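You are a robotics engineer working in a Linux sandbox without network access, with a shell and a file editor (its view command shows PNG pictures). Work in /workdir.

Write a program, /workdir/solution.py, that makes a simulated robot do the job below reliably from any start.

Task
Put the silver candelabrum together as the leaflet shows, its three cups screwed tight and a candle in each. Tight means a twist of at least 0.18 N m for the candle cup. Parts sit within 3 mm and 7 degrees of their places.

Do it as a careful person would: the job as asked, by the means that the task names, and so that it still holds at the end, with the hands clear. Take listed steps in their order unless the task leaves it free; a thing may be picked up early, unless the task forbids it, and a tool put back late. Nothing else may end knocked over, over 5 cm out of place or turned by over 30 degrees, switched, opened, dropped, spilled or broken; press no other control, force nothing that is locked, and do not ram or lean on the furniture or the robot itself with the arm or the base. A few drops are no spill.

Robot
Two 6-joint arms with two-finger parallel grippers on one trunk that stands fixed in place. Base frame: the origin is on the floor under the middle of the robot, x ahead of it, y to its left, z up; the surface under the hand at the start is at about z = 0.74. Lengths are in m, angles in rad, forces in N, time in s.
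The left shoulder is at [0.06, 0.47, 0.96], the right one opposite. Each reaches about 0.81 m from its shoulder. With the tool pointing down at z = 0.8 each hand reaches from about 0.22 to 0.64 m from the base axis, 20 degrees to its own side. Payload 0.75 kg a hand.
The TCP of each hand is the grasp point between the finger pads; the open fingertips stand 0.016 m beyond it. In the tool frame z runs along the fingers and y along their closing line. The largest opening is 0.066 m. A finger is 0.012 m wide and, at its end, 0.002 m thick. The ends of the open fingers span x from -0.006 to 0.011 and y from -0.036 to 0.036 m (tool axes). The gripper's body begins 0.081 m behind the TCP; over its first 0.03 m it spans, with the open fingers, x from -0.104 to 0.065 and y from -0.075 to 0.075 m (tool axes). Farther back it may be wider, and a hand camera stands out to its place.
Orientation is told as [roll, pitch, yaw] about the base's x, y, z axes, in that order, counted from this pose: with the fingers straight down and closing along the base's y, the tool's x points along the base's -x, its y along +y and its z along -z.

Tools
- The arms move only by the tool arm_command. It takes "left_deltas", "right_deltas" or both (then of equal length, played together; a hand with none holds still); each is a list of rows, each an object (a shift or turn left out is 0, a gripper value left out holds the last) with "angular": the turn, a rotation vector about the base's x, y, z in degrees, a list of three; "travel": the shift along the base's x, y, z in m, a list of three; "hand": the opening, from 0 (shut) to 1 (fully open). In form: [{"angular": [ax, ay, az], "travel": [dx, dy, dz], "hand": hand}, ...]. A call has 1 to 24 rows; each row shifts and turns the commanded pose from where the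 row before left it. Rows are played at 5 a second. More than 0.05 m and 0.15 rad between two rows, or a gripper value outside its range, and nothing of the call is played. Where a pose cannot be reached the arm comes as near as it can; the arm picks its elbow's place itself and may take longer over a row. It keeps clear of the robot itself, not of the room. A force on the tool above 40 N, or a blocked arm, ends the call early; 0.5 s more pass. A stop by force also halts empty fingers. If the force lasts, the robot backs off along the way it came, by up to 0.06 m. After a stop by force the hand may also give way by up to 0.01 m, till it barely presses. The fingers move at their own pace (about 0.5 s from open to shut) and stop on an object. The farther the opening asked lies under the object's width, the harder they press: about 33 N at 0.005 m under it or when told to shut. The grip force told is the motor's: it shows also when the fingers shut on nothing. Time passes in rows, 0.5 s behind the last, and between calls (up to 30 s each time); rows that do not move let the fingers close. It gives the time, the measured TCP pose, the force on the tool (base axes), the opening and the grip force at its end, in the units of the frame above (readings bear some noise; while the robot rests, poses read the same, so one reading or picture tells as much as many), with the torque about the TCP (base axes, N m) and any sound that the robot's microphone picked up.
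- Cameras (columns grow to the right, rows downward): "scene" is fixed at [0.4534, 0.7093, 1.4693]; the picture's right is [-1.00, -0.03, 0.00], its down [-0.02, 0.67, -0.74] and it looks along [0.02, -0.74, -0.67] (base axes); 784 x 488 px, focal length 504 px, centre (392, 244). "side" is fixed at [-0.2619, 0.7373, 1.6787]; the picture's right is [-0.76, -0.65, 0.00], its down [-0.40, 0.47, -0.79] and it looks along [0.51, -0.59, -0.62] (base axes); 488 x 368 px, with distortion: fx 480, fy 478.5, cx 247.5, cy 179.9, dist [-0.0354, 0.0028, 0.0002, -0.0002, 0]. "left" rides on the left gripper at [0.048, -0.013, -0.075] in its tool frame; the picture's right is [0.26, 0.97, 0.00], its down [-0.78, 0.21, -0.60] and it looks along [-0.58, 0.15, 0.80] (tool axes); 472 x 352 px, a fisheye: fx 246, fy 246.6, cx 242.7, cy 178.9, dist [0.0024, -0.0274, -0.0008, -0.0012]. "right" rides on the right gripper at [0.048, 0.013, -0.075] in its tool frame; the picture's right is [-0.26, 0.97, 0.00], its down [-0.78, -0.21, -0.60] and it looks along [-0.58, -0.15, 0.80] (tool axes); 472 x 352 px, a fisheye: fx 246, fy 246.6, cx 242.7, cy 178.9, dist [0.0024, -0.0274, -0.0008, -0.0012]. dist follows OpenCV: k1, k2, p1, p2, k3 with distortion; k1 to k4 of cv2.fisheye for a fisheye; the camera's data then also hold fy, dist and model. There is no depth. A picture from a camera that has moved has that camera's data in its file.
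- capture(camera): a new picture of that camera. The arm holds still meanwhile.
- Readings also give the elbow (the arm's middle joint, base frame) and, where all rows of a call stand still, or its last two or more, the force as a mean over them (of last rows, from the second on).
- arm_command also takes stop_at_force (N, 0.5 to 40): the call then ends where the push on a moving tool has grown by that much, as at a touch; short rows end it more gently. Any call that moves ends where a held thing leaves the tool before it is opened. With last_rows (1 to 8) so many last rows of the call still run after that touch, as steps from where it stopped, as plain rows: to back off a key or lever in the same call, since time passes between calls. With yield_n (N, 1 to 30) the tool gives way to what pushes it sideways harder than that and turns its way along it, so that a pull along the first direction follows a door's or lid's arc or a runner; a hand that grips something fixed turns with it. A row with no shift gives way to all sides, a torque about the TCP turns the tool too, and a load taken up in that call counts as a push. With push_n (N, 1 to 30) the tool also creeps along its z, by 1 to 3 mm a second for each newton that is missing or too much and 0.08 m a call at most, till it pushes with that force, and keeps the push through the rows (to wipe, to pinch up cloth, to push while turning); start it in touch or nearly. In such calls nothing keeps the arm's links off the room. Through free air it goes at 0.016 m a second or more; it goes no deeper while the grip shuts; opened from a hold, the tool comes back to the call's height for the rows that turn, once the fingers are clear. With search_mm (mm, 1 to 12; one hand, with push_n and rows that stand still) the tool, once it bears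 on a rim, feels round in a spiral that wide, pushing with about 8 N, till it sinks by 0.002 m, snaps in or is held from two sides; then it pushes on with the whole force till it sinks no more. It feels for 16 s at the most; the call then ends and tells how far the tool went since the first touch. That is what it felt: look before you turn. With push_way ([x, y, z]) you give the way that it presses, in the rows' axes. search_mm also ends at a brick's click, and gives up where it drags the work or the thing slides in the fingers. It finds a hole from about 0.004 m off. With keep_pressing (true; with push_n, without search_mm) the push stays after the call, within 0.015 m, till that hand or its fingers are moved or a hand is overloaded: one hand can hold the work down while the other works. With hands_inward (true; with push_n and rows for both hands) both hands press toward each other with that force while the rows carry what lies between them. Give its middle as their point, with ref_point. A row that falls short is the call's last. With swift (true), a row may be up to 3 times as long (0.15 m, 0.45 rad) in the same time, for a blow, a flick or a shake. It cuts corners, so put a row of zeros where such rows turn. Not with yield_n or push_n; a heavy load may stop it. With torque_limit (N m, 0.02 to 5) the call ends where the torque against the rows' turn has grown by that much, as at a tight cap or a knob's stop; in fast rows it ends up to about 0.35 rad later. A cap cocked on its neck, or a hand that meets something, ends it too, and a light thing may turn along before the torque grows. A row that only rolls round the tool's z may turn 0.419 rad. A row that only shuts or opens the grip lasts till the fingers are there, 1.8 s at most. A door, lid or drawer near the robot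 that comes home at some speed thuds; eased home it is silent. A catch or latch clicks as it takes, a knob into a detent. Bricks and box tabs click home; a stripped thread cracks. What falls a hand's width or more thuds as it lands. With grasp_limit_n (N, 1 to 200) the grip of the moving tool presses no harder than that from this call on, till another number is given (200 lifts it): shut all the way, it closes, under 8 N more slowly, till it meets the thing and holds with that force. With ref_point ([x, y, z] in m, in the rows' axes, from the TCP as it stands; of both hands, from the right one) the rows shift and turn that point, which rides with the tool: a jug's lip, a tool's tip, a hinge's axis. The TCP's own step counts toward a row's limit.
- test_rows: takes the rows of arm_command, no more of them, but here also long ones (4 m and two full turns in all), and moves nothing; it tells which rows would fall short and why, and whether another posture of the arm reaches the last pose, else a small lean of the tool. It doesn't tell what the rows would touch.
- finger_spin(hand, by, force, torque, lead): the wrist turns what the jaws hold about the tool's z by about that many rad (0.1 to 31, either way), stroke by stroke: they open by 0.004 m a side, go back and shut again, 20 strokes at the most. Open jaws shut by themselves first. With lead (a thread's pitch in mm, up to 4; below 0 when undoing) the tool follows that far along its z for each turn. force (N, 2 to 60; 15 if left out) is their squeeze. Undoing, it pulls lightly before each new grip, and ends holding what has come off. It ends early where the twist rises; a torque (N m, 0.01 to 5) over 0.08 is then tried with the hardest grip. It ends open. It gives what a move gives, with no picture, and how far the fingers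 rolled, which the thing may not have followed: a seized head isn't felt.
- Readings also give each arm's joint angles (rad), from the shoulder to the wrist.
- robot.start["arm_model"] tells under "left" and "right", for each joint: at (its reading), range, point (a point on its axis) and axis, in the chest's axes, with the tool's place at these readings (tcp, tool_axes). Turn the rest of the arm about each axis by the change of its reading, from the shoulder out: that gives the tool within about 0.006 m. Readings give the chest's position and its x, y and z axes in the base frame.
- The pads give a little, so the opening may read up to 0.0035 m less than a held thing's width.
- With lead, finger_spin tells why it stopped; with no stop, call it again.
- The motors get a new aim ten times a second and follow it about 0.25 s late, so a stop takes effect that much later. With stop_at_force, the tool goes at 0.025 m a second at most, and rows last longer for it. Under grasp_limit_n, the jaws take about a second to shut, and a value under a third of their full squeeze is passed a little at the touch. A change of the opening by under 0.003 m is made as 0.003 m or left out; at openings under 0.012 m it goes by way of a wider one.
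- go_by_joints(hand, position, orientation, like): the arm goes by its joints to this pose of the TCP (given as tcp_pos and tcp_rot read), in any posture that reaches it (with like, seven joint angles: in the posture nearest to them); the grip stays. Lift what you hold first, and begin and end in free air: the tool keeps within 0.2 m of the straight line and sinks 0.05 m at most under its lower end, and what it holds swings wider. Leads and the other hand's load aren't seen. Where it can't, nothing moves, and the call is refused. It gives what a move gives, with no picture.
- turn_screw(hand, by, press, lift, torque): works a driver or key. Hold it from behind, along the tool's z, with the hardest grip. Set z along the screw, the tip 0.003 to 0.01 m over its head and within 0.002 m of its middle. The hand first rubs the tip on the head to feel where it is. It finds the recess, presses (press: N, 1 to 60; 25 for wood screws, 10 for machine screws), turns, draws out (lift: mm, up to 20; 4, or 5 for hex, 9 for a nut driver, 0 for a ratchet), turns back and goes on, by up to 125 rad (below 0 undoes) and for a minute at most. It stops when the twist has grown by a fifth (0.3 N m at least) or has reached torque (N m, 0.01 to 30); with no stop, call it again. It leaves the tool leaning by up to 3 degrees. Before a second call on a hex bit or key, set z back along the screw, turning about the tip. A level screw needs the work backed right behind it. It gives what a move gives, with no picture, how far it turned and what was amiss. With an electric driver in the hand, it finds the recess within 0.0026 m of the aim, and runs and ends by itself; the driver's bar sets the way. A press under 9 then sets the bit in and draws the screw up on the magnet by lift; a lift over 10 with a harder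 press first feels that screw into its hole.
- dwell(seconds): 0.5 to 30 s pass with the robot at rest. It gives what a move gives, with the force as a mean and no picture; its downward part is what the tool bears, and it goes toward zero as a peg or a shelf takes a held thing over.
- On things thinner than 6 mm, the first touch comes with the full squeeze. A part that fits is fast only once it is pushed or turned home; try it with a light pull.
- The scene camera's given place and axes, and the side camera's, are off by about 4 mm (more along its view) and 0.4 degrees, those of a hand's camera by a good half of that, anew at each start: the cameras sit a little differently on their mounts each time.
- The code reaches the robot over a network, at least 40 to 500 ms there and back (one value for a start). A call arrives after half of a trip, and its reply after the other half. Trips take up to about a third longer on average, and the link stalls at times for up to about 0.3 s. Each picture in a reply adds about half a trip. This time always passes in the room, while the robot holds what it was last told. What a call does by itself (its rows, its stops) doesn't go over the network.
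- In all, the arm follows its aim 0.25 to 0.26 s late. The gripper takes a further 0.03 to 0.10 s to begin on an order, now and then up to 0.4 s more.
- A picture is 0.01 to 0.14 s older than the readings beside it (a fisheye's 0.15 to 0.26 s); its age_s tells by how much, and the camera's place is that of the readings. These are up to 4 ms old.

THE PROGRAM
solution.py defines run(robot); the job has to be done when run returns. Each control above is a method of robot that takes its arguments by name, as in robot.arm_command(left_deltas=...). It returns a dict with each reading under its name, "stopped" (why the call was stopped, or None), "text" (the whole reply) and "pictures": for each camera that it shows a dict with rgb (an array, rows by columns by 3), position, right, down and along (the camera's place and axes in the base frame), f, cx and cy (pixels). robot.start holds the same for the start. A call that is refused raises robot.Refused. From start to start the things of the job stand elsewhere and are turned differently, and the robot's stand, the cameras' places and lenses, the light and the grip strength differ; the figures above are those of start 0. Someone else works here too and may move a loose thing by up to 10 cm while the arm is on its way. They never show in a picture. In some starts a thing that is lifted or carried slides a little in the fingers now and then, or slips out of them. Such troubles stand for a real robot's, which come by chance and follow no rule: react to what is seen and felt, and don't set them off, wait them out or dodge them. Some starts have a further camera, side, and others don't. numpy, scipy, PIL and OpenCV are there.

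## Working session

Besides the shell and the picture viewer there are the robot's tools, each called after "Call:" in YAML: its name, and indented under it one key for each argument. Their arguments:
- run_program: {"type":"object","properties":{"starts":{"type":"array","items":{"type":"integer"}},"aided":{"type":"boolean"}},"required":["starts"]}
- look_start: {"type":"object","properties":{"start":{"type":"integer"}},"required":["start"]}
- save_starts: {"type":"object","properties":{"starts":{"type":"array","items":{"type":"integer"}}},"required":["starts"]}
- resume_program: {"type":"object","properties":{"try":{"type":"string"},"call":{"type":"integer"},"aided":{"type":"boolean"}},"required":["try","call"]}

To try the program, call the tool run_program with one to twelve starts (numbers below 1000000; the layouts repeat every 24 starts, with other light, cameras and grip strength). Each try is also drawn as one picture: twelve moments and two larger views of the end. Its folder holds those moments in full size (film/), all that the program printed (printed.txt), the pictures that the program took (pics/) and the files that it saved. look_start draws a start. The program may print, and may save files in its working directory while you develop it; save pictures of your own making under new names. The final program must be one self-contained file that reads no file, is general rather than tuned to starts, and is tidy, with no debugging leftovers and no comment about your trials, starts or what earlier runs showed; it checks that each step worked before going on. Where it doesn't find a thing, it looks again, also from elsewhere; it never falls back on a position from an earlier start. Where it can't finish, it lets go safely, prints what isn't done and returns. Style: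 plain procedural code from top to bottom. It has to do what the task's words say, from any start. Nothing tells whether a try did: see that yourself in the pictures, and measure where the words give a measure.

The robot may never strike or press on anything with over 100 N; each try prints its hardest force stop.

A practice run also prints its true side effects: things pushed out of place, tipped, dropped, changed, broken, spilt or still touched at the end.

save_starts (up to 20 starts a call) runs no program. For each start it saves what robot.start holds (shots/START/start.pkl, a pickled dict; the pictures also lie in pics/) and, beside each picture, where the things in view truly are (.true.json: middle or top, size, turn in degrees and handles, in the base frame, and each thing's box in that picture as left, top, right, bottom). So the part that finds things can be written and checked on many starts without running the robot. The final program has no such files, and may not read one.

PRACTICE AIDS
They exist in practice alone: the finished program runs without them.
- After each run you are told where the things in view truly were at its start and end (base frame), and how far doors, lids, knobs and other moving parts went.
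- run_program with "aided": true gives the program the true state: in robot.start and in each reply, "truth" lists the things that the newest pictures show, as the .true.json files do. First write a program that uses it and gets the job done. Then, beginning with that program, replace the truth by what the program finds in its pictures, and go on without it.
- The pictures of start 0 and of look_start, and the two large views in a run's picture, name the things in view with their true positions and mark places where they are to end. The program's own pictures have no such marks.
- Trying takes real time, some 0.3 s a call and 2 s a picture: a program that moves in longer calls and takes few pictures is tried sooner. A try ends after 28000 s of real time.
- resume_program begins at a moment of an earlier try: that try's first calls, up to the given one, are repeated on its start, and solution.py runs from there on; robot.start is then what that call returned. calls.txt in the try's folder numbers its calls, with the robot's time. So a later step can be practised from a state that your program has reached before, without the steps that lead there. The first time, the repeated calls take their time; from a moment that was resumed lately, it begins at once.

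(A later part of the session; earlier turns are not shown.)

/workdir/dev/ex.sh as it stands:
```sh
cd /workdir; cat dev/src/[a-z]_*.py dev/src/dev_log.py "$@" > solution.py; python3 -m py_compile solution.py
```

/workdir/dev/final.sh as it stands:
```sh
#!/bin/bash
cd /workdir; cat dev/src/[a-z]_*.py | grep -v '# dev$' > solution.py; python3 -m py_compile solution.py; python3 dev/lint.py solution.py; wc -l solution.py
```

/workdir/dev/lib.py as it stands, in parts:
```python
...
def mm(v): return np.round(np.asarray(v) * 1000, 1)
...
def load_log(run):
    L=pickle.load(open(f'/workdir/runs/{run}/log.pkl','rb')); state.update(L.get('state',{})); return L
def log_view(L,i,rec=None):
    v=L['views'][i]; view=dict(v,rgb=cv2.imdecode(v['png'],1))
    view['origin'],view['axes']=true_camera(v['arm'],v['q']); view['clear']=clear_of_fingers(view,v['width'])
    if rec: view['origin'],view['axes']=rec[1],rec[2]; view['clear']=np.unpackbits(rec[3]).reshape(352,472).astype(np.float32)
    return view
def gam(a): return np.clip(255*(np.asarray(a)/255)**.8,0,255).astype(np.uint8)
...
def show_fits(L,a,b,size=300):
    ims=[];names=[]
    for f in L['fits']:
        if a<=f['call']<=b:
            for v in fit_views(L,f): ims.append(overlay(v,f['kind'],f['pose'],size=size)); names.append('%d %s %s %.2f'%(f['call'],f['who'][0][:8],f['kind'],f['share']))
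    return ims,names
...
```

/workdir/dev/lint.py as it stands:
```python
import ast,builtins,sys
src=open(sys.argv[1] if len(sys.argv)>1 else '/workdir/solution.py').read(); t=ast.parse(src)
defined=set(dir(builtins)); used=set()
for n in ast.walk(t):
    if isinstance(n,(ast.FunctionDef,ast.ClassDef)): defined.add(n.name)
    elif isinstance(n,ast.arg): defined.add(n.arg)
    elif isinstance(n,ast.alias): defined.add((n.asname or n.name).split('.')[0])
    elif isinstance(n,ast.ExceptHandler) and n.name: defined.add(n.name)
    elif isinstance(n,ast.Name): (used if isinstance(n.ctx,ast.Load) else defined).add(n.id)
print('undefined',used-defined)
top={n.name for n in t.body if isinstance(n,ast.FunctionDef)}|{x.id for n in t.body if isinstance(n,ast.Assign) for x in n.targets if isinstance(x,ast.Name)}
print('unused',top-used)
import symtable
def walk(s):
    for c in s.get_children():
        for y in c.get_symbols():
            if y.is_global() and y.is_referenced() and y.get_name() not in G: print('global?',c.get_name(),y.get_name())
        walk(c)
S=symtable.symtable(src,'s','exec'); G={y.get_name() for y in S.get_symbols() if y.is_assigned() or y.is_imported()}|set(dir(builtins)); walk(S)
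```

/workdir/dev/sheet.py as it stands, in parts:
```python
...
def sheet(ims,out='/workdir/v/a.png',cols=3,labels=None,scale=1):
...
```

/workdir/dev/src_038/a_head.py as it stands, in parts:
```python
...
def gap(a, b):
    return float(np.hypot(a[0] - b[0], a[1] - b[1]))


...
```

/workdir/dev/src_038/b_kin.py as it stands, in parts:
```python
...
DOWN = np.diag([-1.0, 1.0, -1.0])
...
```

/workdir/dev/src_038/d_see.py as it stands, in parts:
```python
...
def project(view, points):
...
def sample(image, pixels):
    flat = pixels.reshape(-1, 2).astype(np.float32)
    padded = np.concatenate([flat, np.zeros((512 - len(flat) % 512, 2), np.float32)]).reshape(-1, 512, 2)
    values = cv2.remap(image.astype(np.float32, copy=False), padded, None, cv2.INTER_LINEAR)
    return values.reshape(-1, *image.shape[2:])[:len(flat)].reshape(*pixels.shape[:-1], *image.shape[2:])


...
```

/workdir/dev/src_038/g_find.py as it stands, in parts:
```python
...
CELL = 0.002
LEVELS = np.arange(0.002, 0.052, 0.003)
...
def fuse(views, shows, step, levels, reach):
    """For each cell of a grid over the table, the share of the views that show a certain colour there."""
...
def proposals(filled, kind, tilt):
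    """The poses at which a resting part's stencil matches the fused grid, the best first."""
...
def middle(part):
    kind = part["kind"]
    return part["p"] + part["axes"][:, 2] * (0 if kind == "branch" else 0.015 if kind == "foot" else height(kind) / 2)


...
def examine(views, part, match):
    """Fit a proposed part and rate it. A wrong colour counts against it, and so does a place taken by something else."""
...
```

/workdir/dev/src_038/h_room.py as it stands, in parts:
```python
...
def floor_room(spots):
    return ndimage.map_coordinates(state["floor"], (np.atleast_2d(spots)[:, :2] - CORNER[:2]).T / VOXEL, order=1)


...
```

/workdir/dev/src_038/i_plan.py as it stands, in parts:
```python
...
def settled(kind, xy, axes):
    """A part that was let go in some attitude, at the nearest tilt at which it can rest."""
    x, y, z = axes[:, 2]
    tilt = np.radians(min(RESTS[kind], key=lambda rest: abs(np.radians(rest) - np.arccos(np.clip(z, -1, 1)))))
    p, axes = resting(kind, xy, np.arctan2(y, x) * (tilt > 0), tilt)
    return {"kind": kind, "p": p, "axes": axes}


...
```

```bash
cd /workdir; sed -i 's/p = place + UP \* 0.045/p = place + UP * (0.06 if tilt > 92 else 0.045)/' dev/e31.py; echo 'JOBS = [("pan", 100), ("collar", 90), ("nozzle", 100), ("cup", 80), ("nozzle", 75), ("pan", 92)]' > /tmp/jobsB.py; bash dev/ex.sh dev/e31.py /tmp/jobsB.py; head -2 runs/038_start155/calls.txt
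```

```text
1 0.8 s go_by_joints
2 1.6 s go_by_joints
```

Call:
resume_program:
  try: "038_start155"
  call: 2

```text
start 155: the program ran to its end; ended at 3652 s after 1880 calls; force stops 0; side effects: none; picture: runs/042_start155/film.png
truly, at the start (base frame, m): candelabrum foot middle [0.386, -0.041, 0.822], turned 109.0 degrees; reel collar middle [0.364, 0.205, 0.748], turned -127.0 degrees; fluted stem middle [0.542, 0.066, 0.764], turned 166.0 degrees; gilt knop middle [0.323, 0.092, 0.749], turned -177.0 degrees; silver branch middle [0.542, 0.268, 0.753], turned -122.0 degrees; plain riser middle [0.34, 0.353, 0.753], turned -155.0 degrees; drip pan middle [0.51, -0.23, 0.745], turned 57.0 degrees; gilt nozzle middle [0.309, -0.423, 0.751], turned -127.0 degrees; red candle middle [0.715, -0.336, 0.779], turned -65.0 degrees; drip pan middle [0.306, -0.342, 0.745], turned 10.0 degrees; gilt nozzle middle [0.515, -0.329, 0.751], turned -6.0 degrees; red candle middle [0.525, -0.489, 0.779], turned -115.0 degrees; drip pan middle [0.331, -0.54, 0.745], turned 48.0 degrees; gilt nozzle middle [0.418, -0.22, 0.751], turned -156.0 degrees; red candle middle [0.636, -0.223, 0.779], turned -13.0 degrees; candle cup middle [0.518, -0.142, 0.758], turned -179.0 degrees
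truly, at the end (base frame, m): candelabrum foot middle [0.362, -0.081, 0.822], turned 103.0 degrees; reel collar middle [0.362, -0.082, 0.774], turned -92.0 degrees; fluted stem middle [0.362, -0.082, 0.806], turned 115.0 degrees; gilt knop middle [0.362, -0.081, 0.839], turned -125.0 degrees; silver branch middle [0.362, -0.082, 0.856], turned 160.0 degrees; plain riser middle [0.362, -0.081, 0.879], turned 55.0 degrees; drip pan middle [0.269, -0.048, 0.875], turned 103.0 degrees; gilt nozzle middle [0.457, -0.116, 0.903], turned 172.0 degrees; red candle middle [0.715, -0.336, 0.779], turned -65.0 degrees; drip pan middle [0.457, -0.114, 0.875], turned -70.0 degrees; gilt nozzle middle [0.362, -0.081, 0.925], turned -23.0 degrees; red candle middle [0.525, -0.489, 0.779], turned -115.0 degrees; drip pan middle [0.363, -0.082, 0.897], turned 58.0 degrees; gilt nozzle middle [0.26, -0.206, 0.751], turned 10.0 degrees; red candle middle [0.636, -0.223, 0.779], turned -13.0 degrees; candle cup middle [0.362, -0.081, 0.912], turned -157.0 degrees
Starting over: the fingers didn't get the nozzle
Starting over: the fingers didn't get the nozzle
Starting over: the place for the collar isn't where it was
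Mounted: collar on socket 0
Mounted: stem on socket 0
Mounted: knop on socket 0
Mounted: branch on socket 0
Mounted: riser on socket 0
Mounted: pan on socket 0
Mounted: pan on socket 1
Mounted: pan on socket 2
Tight: cup on socket 0, twist read 0.30 N m
Mounted: cup on socket 0
Tight: cup on socket 1, twist read 0.34 N m
Mounted: cup on socket 1
Tight: cup on socket 2, twist read 0.36 N m
Mounted: cup on socket 2
Mounted: nozzle on socket 0
Starting over: the nozzle isn't where it was
Mounted: nozzle on socket 1
Starting over: a nozzle is missing or out of reach
Starting over: a nozzle is missing or out of reach
```

```bash
cd /workdir; d=$(ls -dt runs/*/ | head -1); echo $d; grep -E "tumble|TILTS|MISHAP|Error|take |set down|END" $d/out.txt | cut -c1-260; bash dev/final.sh
```

```text
runs/042_start155/
 130.6   76 take pan [ 331.  -538.8  739.6] right ('full', 45) 0.9
 184.0   88 tumbled pan [ 430. -560.  800.]
 186.1   89 take collar [359.6 206.4 740.2] left ('full', 45) 0.6
 215.1  101 tumbled collar [450. 340. 785.]
 217.3  102 take nozzle [ 514.  -326.9  739.4] right ('full', 45) 0.4
 244.9  113 tumbled nozzle [ 460. -360.  800.]
 247.1  114 take cup [ 344.9 -184.1  739.8] right ('full', 45) 0.4
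 269.7  125 tumbled cup [ 420. -450.  785.]
 271.9  126 take nozzle [ 416.4 -218.3  739.7] right ('full', 45) 0.3
 292.9  136 tumbled nozzle [ 390. -250.  785.]
 295.1  137 take pan [ 509.1 -227.9  740. ] right ('full', 45) 1.0
 320.5  150 tumbled pan [ 500. -270.  785.]
 448.5  225 TILTS [('cup', [412.6, -460.7], 0.07, 0.5), ('branch', [538.0, 268.0], -0.04, 0.36), ('nozzle', [305.6, -204.5], -1.0, 0.44), ('collar', [445.3, 329.3], 0.0, 0.37)]
 448.5  225 take foot [383.4 -39.3 740. ] right ('rod', 45, 7) 0.9
 504.6  239 take nozzle [ 305.6 -204.5  762. ] right ('lying', 145) 0.5
 520.0  247 MISHAP Traceback (most recent call last):
    raise RuntimeError("the fingers didn't get the " + kind)
RuntimeError: the fingers didn't get the nozzle
 646.0  321 TILTS [('cup', [412.6, -460.7], 0.07, 0.49), ('branch', [538.5, 268.2], -0.02, 0.38), ('collar', [445.7, 329.7], 0.0, 0.37), ('nozzle', [286.5, -204.4], -1.0, 0.44)]
 646.0  321 take nozzle [ 286.5 -204.4  761.9] right ('lying', 145) 0.5
 687.1  329 MISHAP Traceback (most recent call last):
    raise RuntimeError("the fingers didn't get the " + kind)
RuntimeError: the fingers didn't get the nozzle
1101.5  539 TILTS [('cup', [413.6, -459.7], 0.07, 0.5), ('branch', [538.2, 268.2], -0.08, 0.35), ('collar', [445.7, 329.7], 0.0, 0.38)]
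1101.5  539 take cup [ 590.3 -101.7  739.4] right ('full', 20) 1.6
1146.3  548 set down cup [ 490. -390.  740.]
1162.7  558 take cup [ 516.1 -140.2  739.9] right ('full', 20) 0.3
1186.8  567 set down cup [ 380. -260.  740.]
1199.7  575 take cup [ 406.1 -475.9  755.4] right ('lying', 60) 0.8
1223.6  585 set down cup [ 490. -230.  742.]
1237.3  593 take collar [440.  324.  758.2] left ('lying', -50) 0.2
1277.4  609 MISHAP Traceback (most recent call last):
    raise RuntimeError(complaint)
RuntimeError: the place for the collar isn't where it was
1281.0  612 set down collar [442.5 325.5 758.2]
1710.0  828 TILTS [('branch', [538.4, 268.7], -0.07, 0.35), ('collar', [448.7, 332.7], 0.0, 0.4)]
1710.0  828 take collar [443.  327.  758.2] left ('lying', 55) 0.2
1794.7  863 take stem [538.4  68.4 740. ] left ('full', 35) 0.5
1844.4  893 take knop [319.   93.4 739.7] left ('full', 35) 0.6
1887.8  919 take branch [538.4 268.7 754. ] left ('faces', -90, 20, 90) 0.8
1984.1  979 take riser [335.3 354.6 740.4] left ('full', 35) 0.5
2033.4 1007 take pan [ 441.  -506.   740.2] right ('full', 0) 0.6
2078.4 1032 take pan [ 306.  -340.9  739.9] right ('full', 20) 1.1
2129.1 1061 take pan [ 537.3 -301.   740. ] right ('full', 0) 0.5
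2164.5 1082 take cup [ 380.5 -259.5  740.2] right ('full', 0) 0.4
2352.6 1195 take cup [ 491.  -388.9  740. ] right ('full', 0) 0.2
2546.2 1313 take cup [ 489.2 -230.1  740.2] right ('full', 0) 0.2
2713.9 1409 take nozzle [ 463.6 -301.7  739.5] right ('full', 20) 0.1
2756.4 1436 take nozzle [ 309.  -422.7  739.9] right ('full', 35) 0.8
2761.2 1438 MISHAP Traceback (most recent call last):
    raise RuntimeError(complaint)
RuntimeError: the nozzle isn't where it was
3173.1 1647 TILTS []
3173.1 1647 take nozzle [ 308.8 -422.7  739.8] right ('full', 45) 0.7
3244.1 1673 MISHAP Traceback (most recent call last):
    raise RuntimeError("a " + kind + " is missing or out of reach")
RuntimeError: a nozzle is missing or out of reach
3651.7 1880 TILTS []
3651.7 1880 MISHAP Traceback (most recent call last):
    raise RuntimeError("a " + kind + " is missing or out of reach")
RuntimeError: a nozzle is missing or out of reach
3651.7 1880 END 13 {0, 1, 2} cpu 1510
undefined set()
unused {'run'}
2267 solution.py
```

```bash
cd /workdir; awk '$2>=239 && $2<=247 || $2>=321 && $2<=329 || $2>=593 && $2<=612' runs/042_start155/out.txt | grep -v "^ *File\|^    " | cut -c1-220; cat dev/src/g_find.py; cat > /tmp/a.py <<'E'
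exec(open('/workdir/dev/lib.py').read())
L=load_log('042_start155')
ims=[];names=[]
for i,v in enumerate(L['views']):
    if 239<=v['call']<=247 or 321<=v['call']<=329: ims.append(gam(log_view(L,i)['rgb'])); names.append(v['call'])
c=[]
for i,v in enumerate(L['views']):
    if 330<v['call']<540:
        w=log_view(L,i); P=np.array([0.26,-0.206,0.75]); u=project(w,P)
        if 20<u[0]<450 and 20<u[1]<330 and sample(w['clear'],u[None])[0]>0.9: c.append((np.linalg.norm(w['origin']-P),i,u))
print(len(c))
for d,i,u in sorted(c,key=lambda t:t[0])[:6]:
    im=gam(log_view(L,i)['rgb']).copy(); cv2.circle(im,(int(u[0]),int(u[1])),30,(255,0,255),1); ims.append(im); names.append('%d %.2f'%(L['views'][i]['call'],d))
sheet(ims,labels=names,cols=4,scale=1)
E
python3 /tmp/a.py
```

```text
 504.6  239    slid to [360.2 -78.  740.4] [ 0.5 -1.2  0.4] 0.57
 504.6  239 CKPT cpu 164
 504.6  239 take nozzle [ 305.6 -204.5  762. ] right ('lying', 145) 0.5
 512.7  241    there [ 0.1 -0.8 -0. ] 0.62
 518.6  246    down [0.1 0.1 0.8]
 520.0  247    gripped 0.0 26.1
 520.0  247 MISHAP Traceback (most recent call last):
 646.0  321 found [('cup', [590.1, -101.7], 1.0, 0.79), ('cup', [515.9, -140.3], 1.0, 0.77), ('riser', [335.1, 355.0], 1.0, 0.82), ('knop', [319.4, 93.4], 1.0, 0.7), ('candle', [714.4, -333.7], 1.0, 0.86), ('candle', [52
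 646.0  321 TILTS [('cup', [412.6, -460.7], 0.07, 0.49), ('branch', [538.5, 268.2], -0.02, 0.38), ('collar', [445.7, 329.7], 0.0, 0.37), ('nozzle', [286.5, -204.4], -1.0, 0.44)]
 646.0  321 site [360.7 -78.3 740. ] 315.0 right
 646.0  321 CKPT cpu 288
 646.0  321 take nozzle [ 286.5 -204.4  761.9] right ('lying', 145) 0.5
 680.2  323    there [-0.7 -0.6 -0. ] 0.64
 686.0  328    down [-0.7 -0.4  1. ]
 687.1  329    gripped 0.0 24.2
 687.1  329 MISHAP Traceback (most recent call last):
1237.3  593 CKPT cpu 700
1237.3  593 take collar [440.  324.  758.2] left ('lying', -50) 0.2
1255.9  597    there [2.5 1.5 0. ] 0.43
1260.3  600    down [0.2 0.2 0.4]
1261.5  601    gripped 0.0357 33.4
1277.4  609    hold [-1.4 -0.1  1.7] -0.4 0.67
1277.4  609    sight (-2, 3) rod [-0.7  9.2  0. ] 0.0
1277.4  609 MISHAP Traceback (most recent call last):
1281.0  612 set down collar [442.5 325.5 758.2]

# ---------------------------------------------------------------- finding things

CORNER = np.array([0.12, -0.72, TABLE])
EXTENT = np.array([0.74, 1.44])
CELL = 0.002
LEVELS = np.arange(0.002, 0.052, 0.003)
# The tilts of its axis, in degrees, at which each part can come to rest.
RESTS = {"foot": (0,), "collar": (0, 90), "stem": (0, 100, 180), "knop": (0, 90), "branch": (90, 35, 70, 110, 145),
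         "riser": (0, 90), "pan": (0, 180), "cup": (0, 86, 180), "nozzle": (0, 68, 180), "candle": (0, 90)}
GILT = ("knop", "nozzle")
# The share of its outline that a part in plain view shows; polished and slender ones show less.
PLAIN = dict.fromkeys(RESTS, 0.78) | {"foot": 0.47, "stem": 0.58, "branch": 0.42, "pan": 0.47, "cup": 0.68}


def not_mat(view):
    return ~bare_mat(view)


def wax(view):
    return tints(view, blurred(view, 0.7))[..., 0] > 0.6


def fuse(views, shows, step, levels, reach):
    """For each cell of a grid over the table, the share of the views that show a certain colour there."""
    shape = (*np.round(EXTENT / step).astype(int), len(levels))
    votes, weights = np.zeros(shape, np.float32), np.zeros(shape, np.float32)
    for view in views:
        low, high = (np.clip(np.round((view["origin"] - CORNER + d)[:2] / step).astype(int), 0, shape[:2]) for d in (-reach, reach))
        xs, ys = (CORNER[k] + step * np.arange(low[k], high[k]) for k in (0, 1))
        cells = np.stack(np.meshgrid(xs, ys, TABLE + levels, indexing="ij"), -1).astype(np.float32)
        single = dict(view, origin=view["origin"].astype(np.float32), axes=view["axes"].astype(np.float32))
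        marks = sample(np.dstack([shows(view) * view["clear"], view["clear"]]), project(single, cells))
        rays = single["origin"] - cells
        weight = np.maximum(rays[..., 2], 0) / (rays ** 2).sum(-1) ** 1.5
        votes[low[0]:high[0], low[1]:high[1]] += weight * marks[..., 0]
        weights[low[0]:high[0], low[1]:high[1]] += weight * marks[..., 1]
    return votes / (weights + 1e-6), weights > 0


@functools.cache
def skin(kind):
    """Points all over a turned part and the normals there, in its own axes."""
    corners, found = section(kind), []
    for a, b in zip(corners, corners[1:]):
        widening, rising = unit(b - a)
        for r, z in np.linspace(a, b, int(np.linalg.norm(b - a) / 0.001) + 2):
            angles = np.linspace(0, 2 * np.pi, int(r * 5000) + 4)
            out = np.stack([np.cos(angles), np.sin(angles), 0 * angles], 1)
            found.append((r * out + z * UP, rising * out - widening * UP))
    return [np.concatenate(column) for column in zip(*found)]


@functools.cache
def surface(kind):
    """Points all over a part, in its own axes."""
    if kind != "branch":
        return skin(kind)[0]
    line = np.insert(TUBE, 1, 0, axis=1)
    line = np.concatenate([np.linspace(a, b, 6) for a, b in zip(line, line[1:])])
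    ball = TUBE_RADIUS * unit(np.array([c for c in itertools.product((-1, 0, 1), repeat=3) if any(c)]))
    half = np.concatenate([(line[:, None] + ball).reshape(-1, 3), surface("seat") + [SPAN, 0, 0]])
    return np.concatenate([surface("hub"), half, half * [-1, 1, 1]])


def blanked(view, parts):
    """A view with some parts blanked out."""
    pixels = project(view, np.concatenate([part["p"] + surface(part["kind"]) @ part["axes"].T for part in parts]))
    mask = np.ones(view["clear"].shape, np.uint8)
    columns, rows = np.clip(np.round(pixels).astype(int), 0, np.array(mask.shape[::-1]) - 1).T
    mask[rows, columns] = 0
    return dict(view, clear=view["clear"] * cv2.erode(mask, np.ones((9, 9), np.uint8)))


def resting(kind, xy, heading, tilt):
    """The pose of a part that rests on the table with its axis tilted toward a heading."""
    axes = rot_z(heading) @ rot_y(tilt) @ (rot_z(np.pi / 2) if kind == "branch" else np.eye(3))
    return spot(xy, TABLE - (surface(kind) @ axes[2]).min()), axes


def stencil(kind, heading, tilt):
    """Cells of the fused grid that lie on a resting part's upper side, and cells just beside it."""
    p, axes = resting(kind, (0, 0), heading, tilt)
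    points = p + surface(kind) @ axes.T
    if tilt == 0 and kind in ("stem", "candle"):
        points = points[points[:, 2] > TABLE + 0.044]
    half = int(np.abs(points[:, :2]).max() / CELL) + 6
    heights = np.full((2 * half + 1,) * 2, -1.0)
    np.maximum.at(heights, tuple(np.round(points[:, :2] / CELL).astype(int).T + half), points[:, 2] - TABLE)
    outside, nearest = ndimage.distance_transform_edt(heights < 0, return_indices=True)
    levels = np.abs(ndimage.grey_dilation(heights, 3)[tuple(nearest)][..., None] - 0.001 - LEVELS).argmin(2)
    groups = []
    for mask in (ndimage.binary_erosion(ndimage.binary_fill_holes(heights >= 0)), (outside > 1.1) & (outside < 3.1)):
        cells = np.c_[np.argwhere(mask) - half, levels[mask]]
        groups.append(cells[np.random.default_rng(0).permutation(len(cells))[:90]])
    return groups


def proposals(filled, kind, tilt):
    """The poses at which a resting part's stencil matches the fused grid, the best first."""
    border = 70
    padded = np.pad(filled, ((border, border), (border, border), (0, 0)))
    cells = np.argwhere(ndimage.maximum_filter(filled.max(2) > 0.75, 3 if tilt % 180 == 0 else 9))
    cells = cells[(np.abs(CORNER[:2] + CELL * cells - [0.5, 0]) < [0.31, 0.66]).all(1)]
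    cells = cells if tilt % 180 == 0 else cells[(cells % 2 == 0).all(1)]
    strides = np.array(padded.strides) // padded.itemsize
    bases = (cells + border) @ strides[:2]
    headings = np.radians([0] if tilt % 180 == 0 else np.arange(0, 360, 4 if kind == "branch" else 15))
    scores = []
    for heading in headings:
        on, off = (padded.ravel()[bases[:, None] + group @ strides].mean(1) for group in stencil(kind, heading, np.radians(tilt)))
        scores.append(on - off)
    best, heading = np.max(scores, 0), headings[np.argmax(scores, 0)]
    while best.max(initial=0) > 0.2:
        k = best.argmax()
        yield best[k], resting(kind, CORNER[:2] + CELL * cells[k], heading[k], np.radians(tilt))
        best[np.linalg.norm(cells - cells[k], axis=1) * CELL < 0.014] = 0


def best_views(views, p, count=4):
    """The nearest views that show a point clear of the fingers; if they are too few, also those that show it in part."""
    probes = p + 0.012 * np.r_[np.eye(3), -np.eye(3)]
    hidden = [np.sum(sample(view["clear"], project(view, probes)) < 0.99) for view in views]
    ranks = sorted((n > 0, np.linalg.norm(view["origin"] - p), k) for k, (view, n) in enumerate(zip(views, hidden)) if n < 3)
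    return [views[k] for _, _, k in ranks[:count]]


def colour_fits(views, part):
    points = part["p"] + surface(part["kind"])[::37] @ part["axes"].T
    points = points[points[:, 2] > np.median(points[:, 2])]
    red, _, blue = np.median(np.concatenate([tints(v, sample(v["rgb"], project(v, points))) for v in views]), axis=0)
    if part["kind"] == "candle":
        return red > 0.5
    return red < 0.5 and (blue < -0.02 if part["kind"] in GILT else blue > -0.06)


def upright(part):
    return part["axes"][2, 2] > 0.98 and part["kind"] != "branch"


def on_its_side(part):
    return abs(part["axes"][2, 2]) < 0.9 and part["kind"] != "branch"


def middle(part):
    kind = part["kind"]
    return part["p"] + part["axes"][:, 2] * (0 if kind == "branch" else 0.015 if kind == "foot" else height(kind) / 2)


def plain(part):
    """The share of its outline that a part on the table shows in plain view; a fallen one shows less."""
    return PLAIN[part["kind"]] if upright(part) else min(PLAIN[part["kind"]], 0.5)


def resting_freedom(part):
    """How the branch or a standing part is free to differ from its pose, and whether its flanks are needed to tell."""
    if part["kind"] == "branch":
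        return loose([0.003, 0.003, 0.002], [0.1, 0.03, 0.03], part["axes"]), True
    return loose([0.003, 0.003, 0.0005]), part["kind"] == "stem" or not upright(part)


def refit(views, part, slack):
    """Fit a part that rests on the table. Returns it with the share of its outline that the views confirm."""
    freedom, flanks = resting_freedom(part)
    (p, axes), share, count = fit(views, part["kind"], (part["p"], part["axes"]), freedom, slack, flanks)
    return dict(part, p=p, axes=axes, share=share if count > 15 else 0.0)


def silhouette(view, part, half):
    """What a view shows of a part, drawn in mm on the level plane through its middle.

    Silver that mirrors the mat can't be told from it and is left out.
    """
    kind, axes, centre = part["kind"], part["axes"], middle(part)
    (points, normals), eye = skin(kind), (view["origin"] - part["p"]) @ axes
    rays = unit(eye - points)
    facing = (rays * normals).sum(1)
    mirrors_room = (2 * facing[:, None] * normals - rays) @ axes[2] > -0.25
    points = points[(facing > 0) & (mirrors_room | (kind in GILT + ("candle",)))]
    rays = part["p"] + points[unhidden(kind, points, eye)] @ axes.T - view["origin"]
    cells = 1000 * (view["origin"] - centre + rays * (centre[2] - view["origin"][2]) / rays[:, 2:])[:, :2]
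    mask = np.zeros((2 * half + 1,) * 2, np.float32)
    mask[tuple(np.clip(np.round(cells).astype(int) + half, 0, 2 * half).T)] = 1
    return cv2.morphologyEx(mask, cv2.MORPH_CLOSE, np.ones((3, 3), np.uint8))


def fit_on_side(views, part, swings):
    """Shift and swing a part that lies on its side onto the patch that it makes in the views.

    Returns it with their agreement as a share, on the scale of the outlines' shares.
    """
    kind, centre, search = part["kind"], middle(part), 14
    half = int(500 * height(kind) + 1000 * radius(kind)) + 14
    ground = plane(centre, [(half + search) / 1000] * 2, 0.001, centre[2])
    shows = wax if kind == "candle" else not_mat
    patches = [[sample(image, project(view, ground)) for image in (shows(view) * view["clear"], view["clear"])] for view in views]
    options = []
    for swing in swings:
        swung = dict(part, p=centre + rot_z(swing) @ (part["p"] - centre), axes=rot_z(swing) @ part["axes"])
        both, either = 0.0, 30.0
        for view, (patch, clear) in zip(views, patches):
            mask = silhouette(view, swung, half)
            around = cv2.dilate(mask, cv2.getStructuringElement(cv2.MORPH_ELLIPSE, (17, 17))) - mask
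            both += cv2.matchTemplate(patch, mask, cv2.TM_CCORR)
            either += cv2.matchTemplate(clear, mask, cv2.TM_CCORR) + cv2.matchTemplate(patch, around, cv2.TM_CCORR)
        _, agreement, _, (j, i) = cv2.minMaxLoc(both / either)
        options.append(dict(swung, p=swung["p"] + spot((i - search, j - search), 0) / 1000, share=agreement - 0.32))
    return max(options, key=lambda option: option["share"])


def overlap(a, b):
    """Whether two finds are so close that they have to be the same thing."""
    return gap(middle(a), middle(b)) < 0.6 * sum(radius("hub" if p["kind"] == "branch" else p["kind"]) for p in (a, b))


def choose(finds, wanted, least):
    """The best finds that are apart, as many as wanted of each kind, that show at least a fraction of a plain view."""
    chosen = []
    for part in sorted(finds, key=lambda p: -p["merit"]):
        room = sum(p["kind"] == part["kind"] for p in chosen) < wanted[part["kind"]]
        shown = min(part["share"], part["merit"] - 0.2) / plain(part)
        if room and shown > least and not any(overlap(part, p) for p in chosen):
            chosen.append(part)
    return chosen


def examine(views, part, match):
    """Fit a proposed part and rate it. A wrong colour counts against it, and so does a place taken by something else."""
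    near = best_views(views, middle(part), 6 if part["kind"] == "branch" else 4)
    if len(near) < 2:
        return dict(part, share=0.0, merit=0.0)
    if on_its_side(part):
        part = fit_on_side(near, part, np.radians(np.arange(0, 360, 10)))
    else:
        part = refit(near, refit(near, part, 0.005), 0.003)
    taken = "floor" in state and floor_room(middle(part))[0] < 0.004
    return dict(part, merit=part["share"] + 0.5 * match - 0.3 * (not colour_fits(near, part)) - 0.3 * taken)


def find_parts(views, wanted, least):
    """The best matches on the table for so many parts of each kind.

    Poorer proposals and unusual rests are tried only for kinds that are still missing.
    """
    metal = fuse(views, not_mat, CELL, LEVELS, 0.33)[0]
    red = fuse(views, wax, CELL, LEVELS, 0.33)[0] if "candle" in wanted else None
    finds = []

    def missing(kind):
        return sum(p["kind"] == kind for p in choose(finds, wanted, 0.78)) < wanted[kind]

    for unusual, kind in itertools.product((False, True), wanted):
        tries = 4 if kind in ("foot", "branch") else 12 + 2 * wanted[kind]
        for tilt in (RESTS[kind][1:] if unusual else RESTS[kind][:1]) if missing(kind) else ():
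            first = len(finds)
            for rank, (match, (p, axes)) in enumerate(proposals(red if kind == "candle" else metal, kind, tilt)):
                if rank >= tries * (5 if missing(kind) else 1):
                    break
                part = {"kind": kind, "p": p, "axes": axes}
                if not on_its_side(part) or all(gap(middle(part), middle(find)) > 0.01 for find in finds[first:]):
                    finds.append(examine(views, part, match - 0.1 * unusual))
    return choose(finds, wanted, least)
35
```

View /workdir/v/a.png

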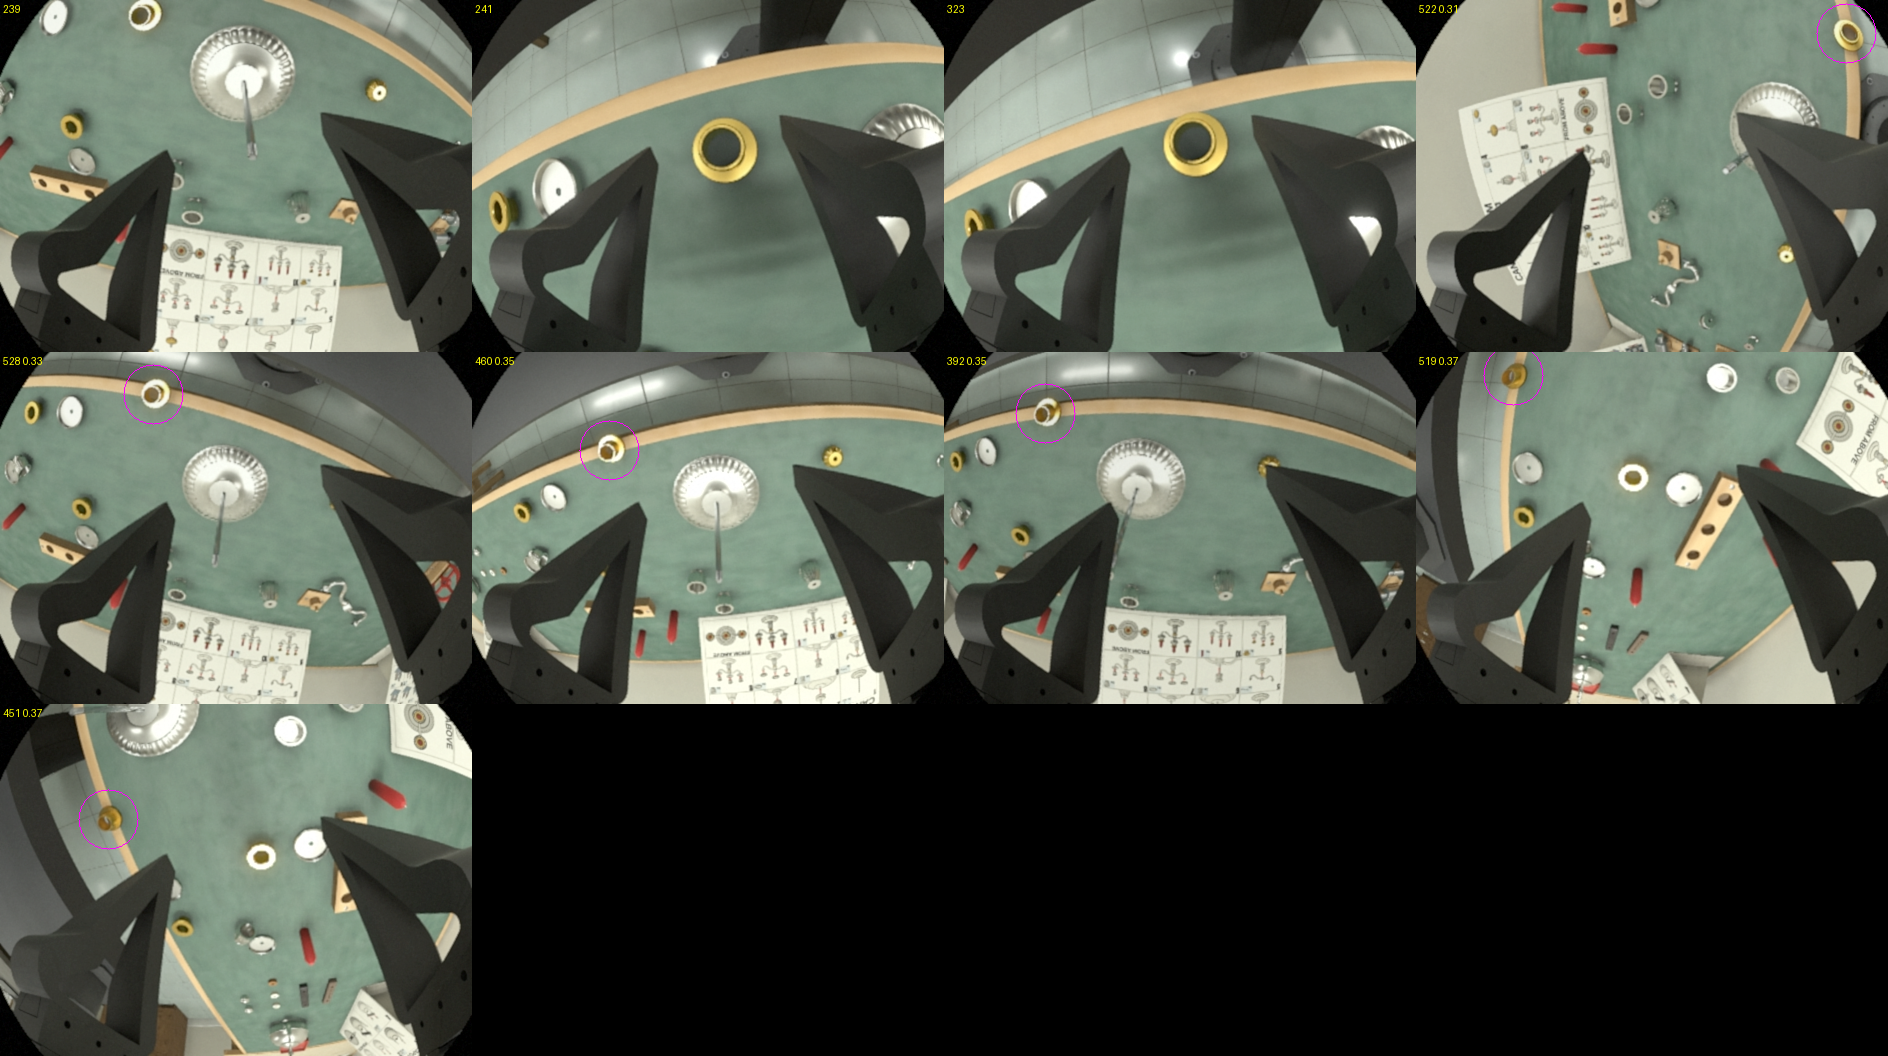

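```bash
cd /workdir; cat dev/src/h_room.py | sed -n 1,110p; cat > /tmp/a.py <<'E'
exec(open('/workdir/dev/lib.py').read())
L=load_log('042_start155')
V=[log_view(L,i) for i,v in enumerate(L['views']) if 330<v['call']<405]
print(len(V))
metal=fuse(V,not_mat,CELL,LEVELS,0.33)[0]
for tilt in (0,68,180):
    for rank,(match,(p,axes)) in enumerate(proposals(metal,'nozzle',tilt)):
        if rank>80: break
        part=dict(kind='nozzle',p=p,axes=axes)
        if gap(middle(part),(0.26,-0.206))<0.02:
            e=examine(V,part,match-0.1*(tilt>0)); print(tilt,rank,round(match,2),mm(e['p']),round(e['share'],2),round(e['merit'],2),floor_room(middle(e)))
part=settled('nozzle',(0.258,-0.204),DOWN); e=examine(V,part,0); print('direct',mm(e['p']),e['share'],e['merit'])
for i,f in enumerate(L['fits']):
    if f['call']==609: print(f['kind'],f['who'],mm(f['start'][0]),mm(f['pose'][0]),f['share'],f['count'])
ims,names=show_fits(L,609,609)
for i,v in enumerate(L['views']):
    if 603<=v['call']<=609: ims.append(gam(log_view(L,i)['rgb'])); names.append(v['call'])
sheet(ims,labels=names,cols=4,scale=1)
E
python3 /tmp/a.py
```

```text
# ---------------------------------------------------------------- room to move

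VOXEL = 0.006
HEIGHTS = np.arange(50) * VOXEL
LEAFLET_SLOPE = 2.0
RACK_HEIGHT = 0.024
NO_POSTS = np.zeros((0, 5))


def box(xs, ys, zs, step=0.016):
    """Points on the faces of a box."""
    grid = np.stack(np.meshgrid(*(np.linspace(a, b, int((b - a) / step) + 2) for a, b in (xs, ys, zs))), -1).reshape(-1, 3)
    return grid[((grid == grid.min(0)) | (grid == grid.max(0))).any(1)]


BODY = np.concatenate([box((0.03, 0.063), (-0.033, 0.033), (-0.1, -0.063)), box((-0.03, 0.03), (-0.074, 0.074), (-0.11, -0.08)),
                       box((-0.104, -0.03), (-0.028, 0.028), (-0.14, -0.082)),
                       box((-0.036, 0.036), (-0.036, 0.036), (-0.24, -0.11), 0.025)])
FINGER = np.concatenate([np.linspace(FINGER_TIP[:4], FINGER_TIP[4:8], 8).reshape(-1, 3),
                         np.linspace(KNUCKLE[:4], KNUCKLE[8:], 4).reshape(-1, 3)])


def posts(part):
    """Upright cylinders that enclose a part, as rows of x, y, radius, bottom and top."""
    kind, p, axes = part["kind"], part["p"], part["axes"]
    if kind == "foot":
        return np.array([[*p[:2], r, p[2], p[2] + h] for r, h in ((0.0623, 0.008), (0.045, 0.026), (0.003, height(kind)))])
    if kind == "branch":
        half = [(x, 0, z, 0.005) for x, z in TUBE] + [(SPAN, 0, 0.006, 0.011), (SPAN, 0, 0.021, 0.004)]
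        balls = np.r_[half, half * np.array([-1, 1, 1, 1]), [(0, 0, 0, 0.0115)]]
    elif abs(axes[2, 2]) > 0.98:
        return np.array([[*p[:2], radius(kind), *sorted([p[2], p[2] + axes[2, 2] * height(kind)])]])
    else:
        balls = np.array([(0, 0, z, radius(kind)) for z in np.linspace(0.2, 0.8, 4) * height(kind)])
    centres, r = p + balls[:, :3] @ axes.T, balls[:, 3]
    return np.c_[centres[:, :2], r, centres[:, 2] - r, centres[:, 2] + r]


def all_posts(parts):
    return np.concatenate([NO_POSTS] + [posts(part) for part in parts])


def map_room(views, parts):
    """Distances to everything that is no part of the job, and on the mat to its edge and to what stands on it."""
    filled, seen = fuse(views, not_mat, VOXEL, HEIGHTS + 0.002, 0.45)
    cells = CORNER[:2] + VOXEL * np.stack(np.indices(filled.shape[:2]), -1)
    labels, _ = ndimage.label(ndimage.binary_opening((filled[..., 0] < 0.3) & seen[..., 0], iterations=2))
    mat = np.argwhere(labels == np.bincount(labels[labels > 0]).argmax())
    on_mat = cv2.fillConvexPoly(np.zeros(labels.shape, np.uint8), cv2.convexHull(mat[:, ::-1].astype(np.int32)), 1) > 0
    standing = (filled > 0.8) & (np.cumsum(filled, 2) > 0.78 * np.arange(1, len(HEIGHTS) + 1))
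    tops = np.where(standing, HEIGHTS, -1.0).max(2)
    for x, y, r, _, _ in all_posts(parts):
        tops[np.linalg.norm(cells - [x, y], axis=2) < r + 0.009] = -1
    tops = ndimage.grey_opening(tops, 2)
    labels, _ = ndimage.label(tops > 0.01)
    for label, (xs, ys) in enumerate(ndimage.find_objects(labels), 1):
        depth, length, thing = VOXEL * (xs.stop - xs.start), VOXEL * (ys.stop - ys.start), labels == label
        if CORNER[0] + VOXEL * xs.start > 0.58 and length > 0.25:
            tops[thing] = np.minimum(tops, 0.02 + LEAFLET_SLOPE * VOXEL * np.cumsum(thing, 0))[thing]
        elif 0.12 < length < 0.21 and depth < 0.075:
            tops[thing] = np.minimum(tops[thing], RACK_HEIGHT)
    tops[~on_mat & (cells[..., 0] < 0.4)] = 0.006
    tops[cells[..., 0] < 0.18] = 0.096
    solid_cells = HEIGHTS <= tops[..., None] + 1e-6
    state["room"] = (ndimage.distance_transform_edt(~solid_cells) - ndimage.distance_transform_edt(solid_cells)) * VOXEL - 0.003
    state["floor"] = ndimage.distance_transform_edt(on_mat & (tops < 0)) * VOXEL
    state["tops"] = tops  # dev


def floor_room(spots):
    return ndimage.map_coordinates(state["floor"], (np.atleast_2d(spots)[:, :2] - CORNER[:2]).T / VOXEL, order=1)


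def from_fixed(points):
    inside = ndimage.map_coordinates(state["room"], (points - CORNER).T / VOXEL, order=1, mode="nearest")
    return inside + np.maximum(points[:, 2] - TABLE - HEIGHTS[-1], 0)


def from_posts(points, obstacles, limit=0.04):
    """From each point to the nearest post, below zero inside it."""
    low, high = points.min(0) - limit, points.max(0) + limit
    reach = obstacles[:, 2:3]
    near = ((obstacles[:, :2] + reach > low[:2]) & (obstacles[:, :2] - reach < high[:2])).all(1) & (obstacles[:, 4] > low[2])
    x, y, r, bottom, top = obstacles[near].T[..., None]
    beside = np.hypot(points[:, 0] - x, points[:, 1] - y) - r
    above = np.maximum(points[:, 2] - top, bottom - points[:, 2])
    apart = np.hypot(np.maximum(beside, 0), np.maximum(above, 0)) + np.minimum(np.maximum(beside, above), 0)
    return apart.min(0, initial=limit)


def as_held(arm, held, q=None):
    """The held part as it is in the room."""
    p, axes = true_pose(arm, read_joints(arm) if q is None else q)
    return {"kind": held["kind"], "p": p + axes @ held["p"], "axes": axes @ held["axes"]}


def in_tool(held):
    """A sample of a held part's points."""
    points = surface(held["kind"])
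    return held["p"] + points[::len(points) // (200 if held["kind"] == "branch" else 70)] @ held["axes"].T


def clearance(arm, postures, width, obstacles, held=None):
    """The least room that an arm, and what it holds, has in these postures.

    The map overstates fixed things, so a finger inside its outskirts counts as cramped, not as blocked.
    """
    finger = FINGER + [0, width / 2, 0]
    points = np.concatenate([BODY, finger, finger * [1, -1, 1]] + ([in_tool(held)] if held else []))
32
0 72 0.25 [ 267.5 -201.2  739.9] 0.22 0.04 [0.0035]
180 11 0.35 [ 257.3 -204.4  762.1] 0.42 0.25 [0.]
direct [ 257.2 -204.5  762.1] 0.4211560623235602 0.12115606232356019
collar ['check_hold', 'best_fit'] [-5.4 -0.  15.6] [-6.8 -0.1 17.3] 0.6698474010732065 158
rod ['sight', 'locate'] [360.5 -78.  873.5] [359.8 -68.9 873.5] 0.0 0
```

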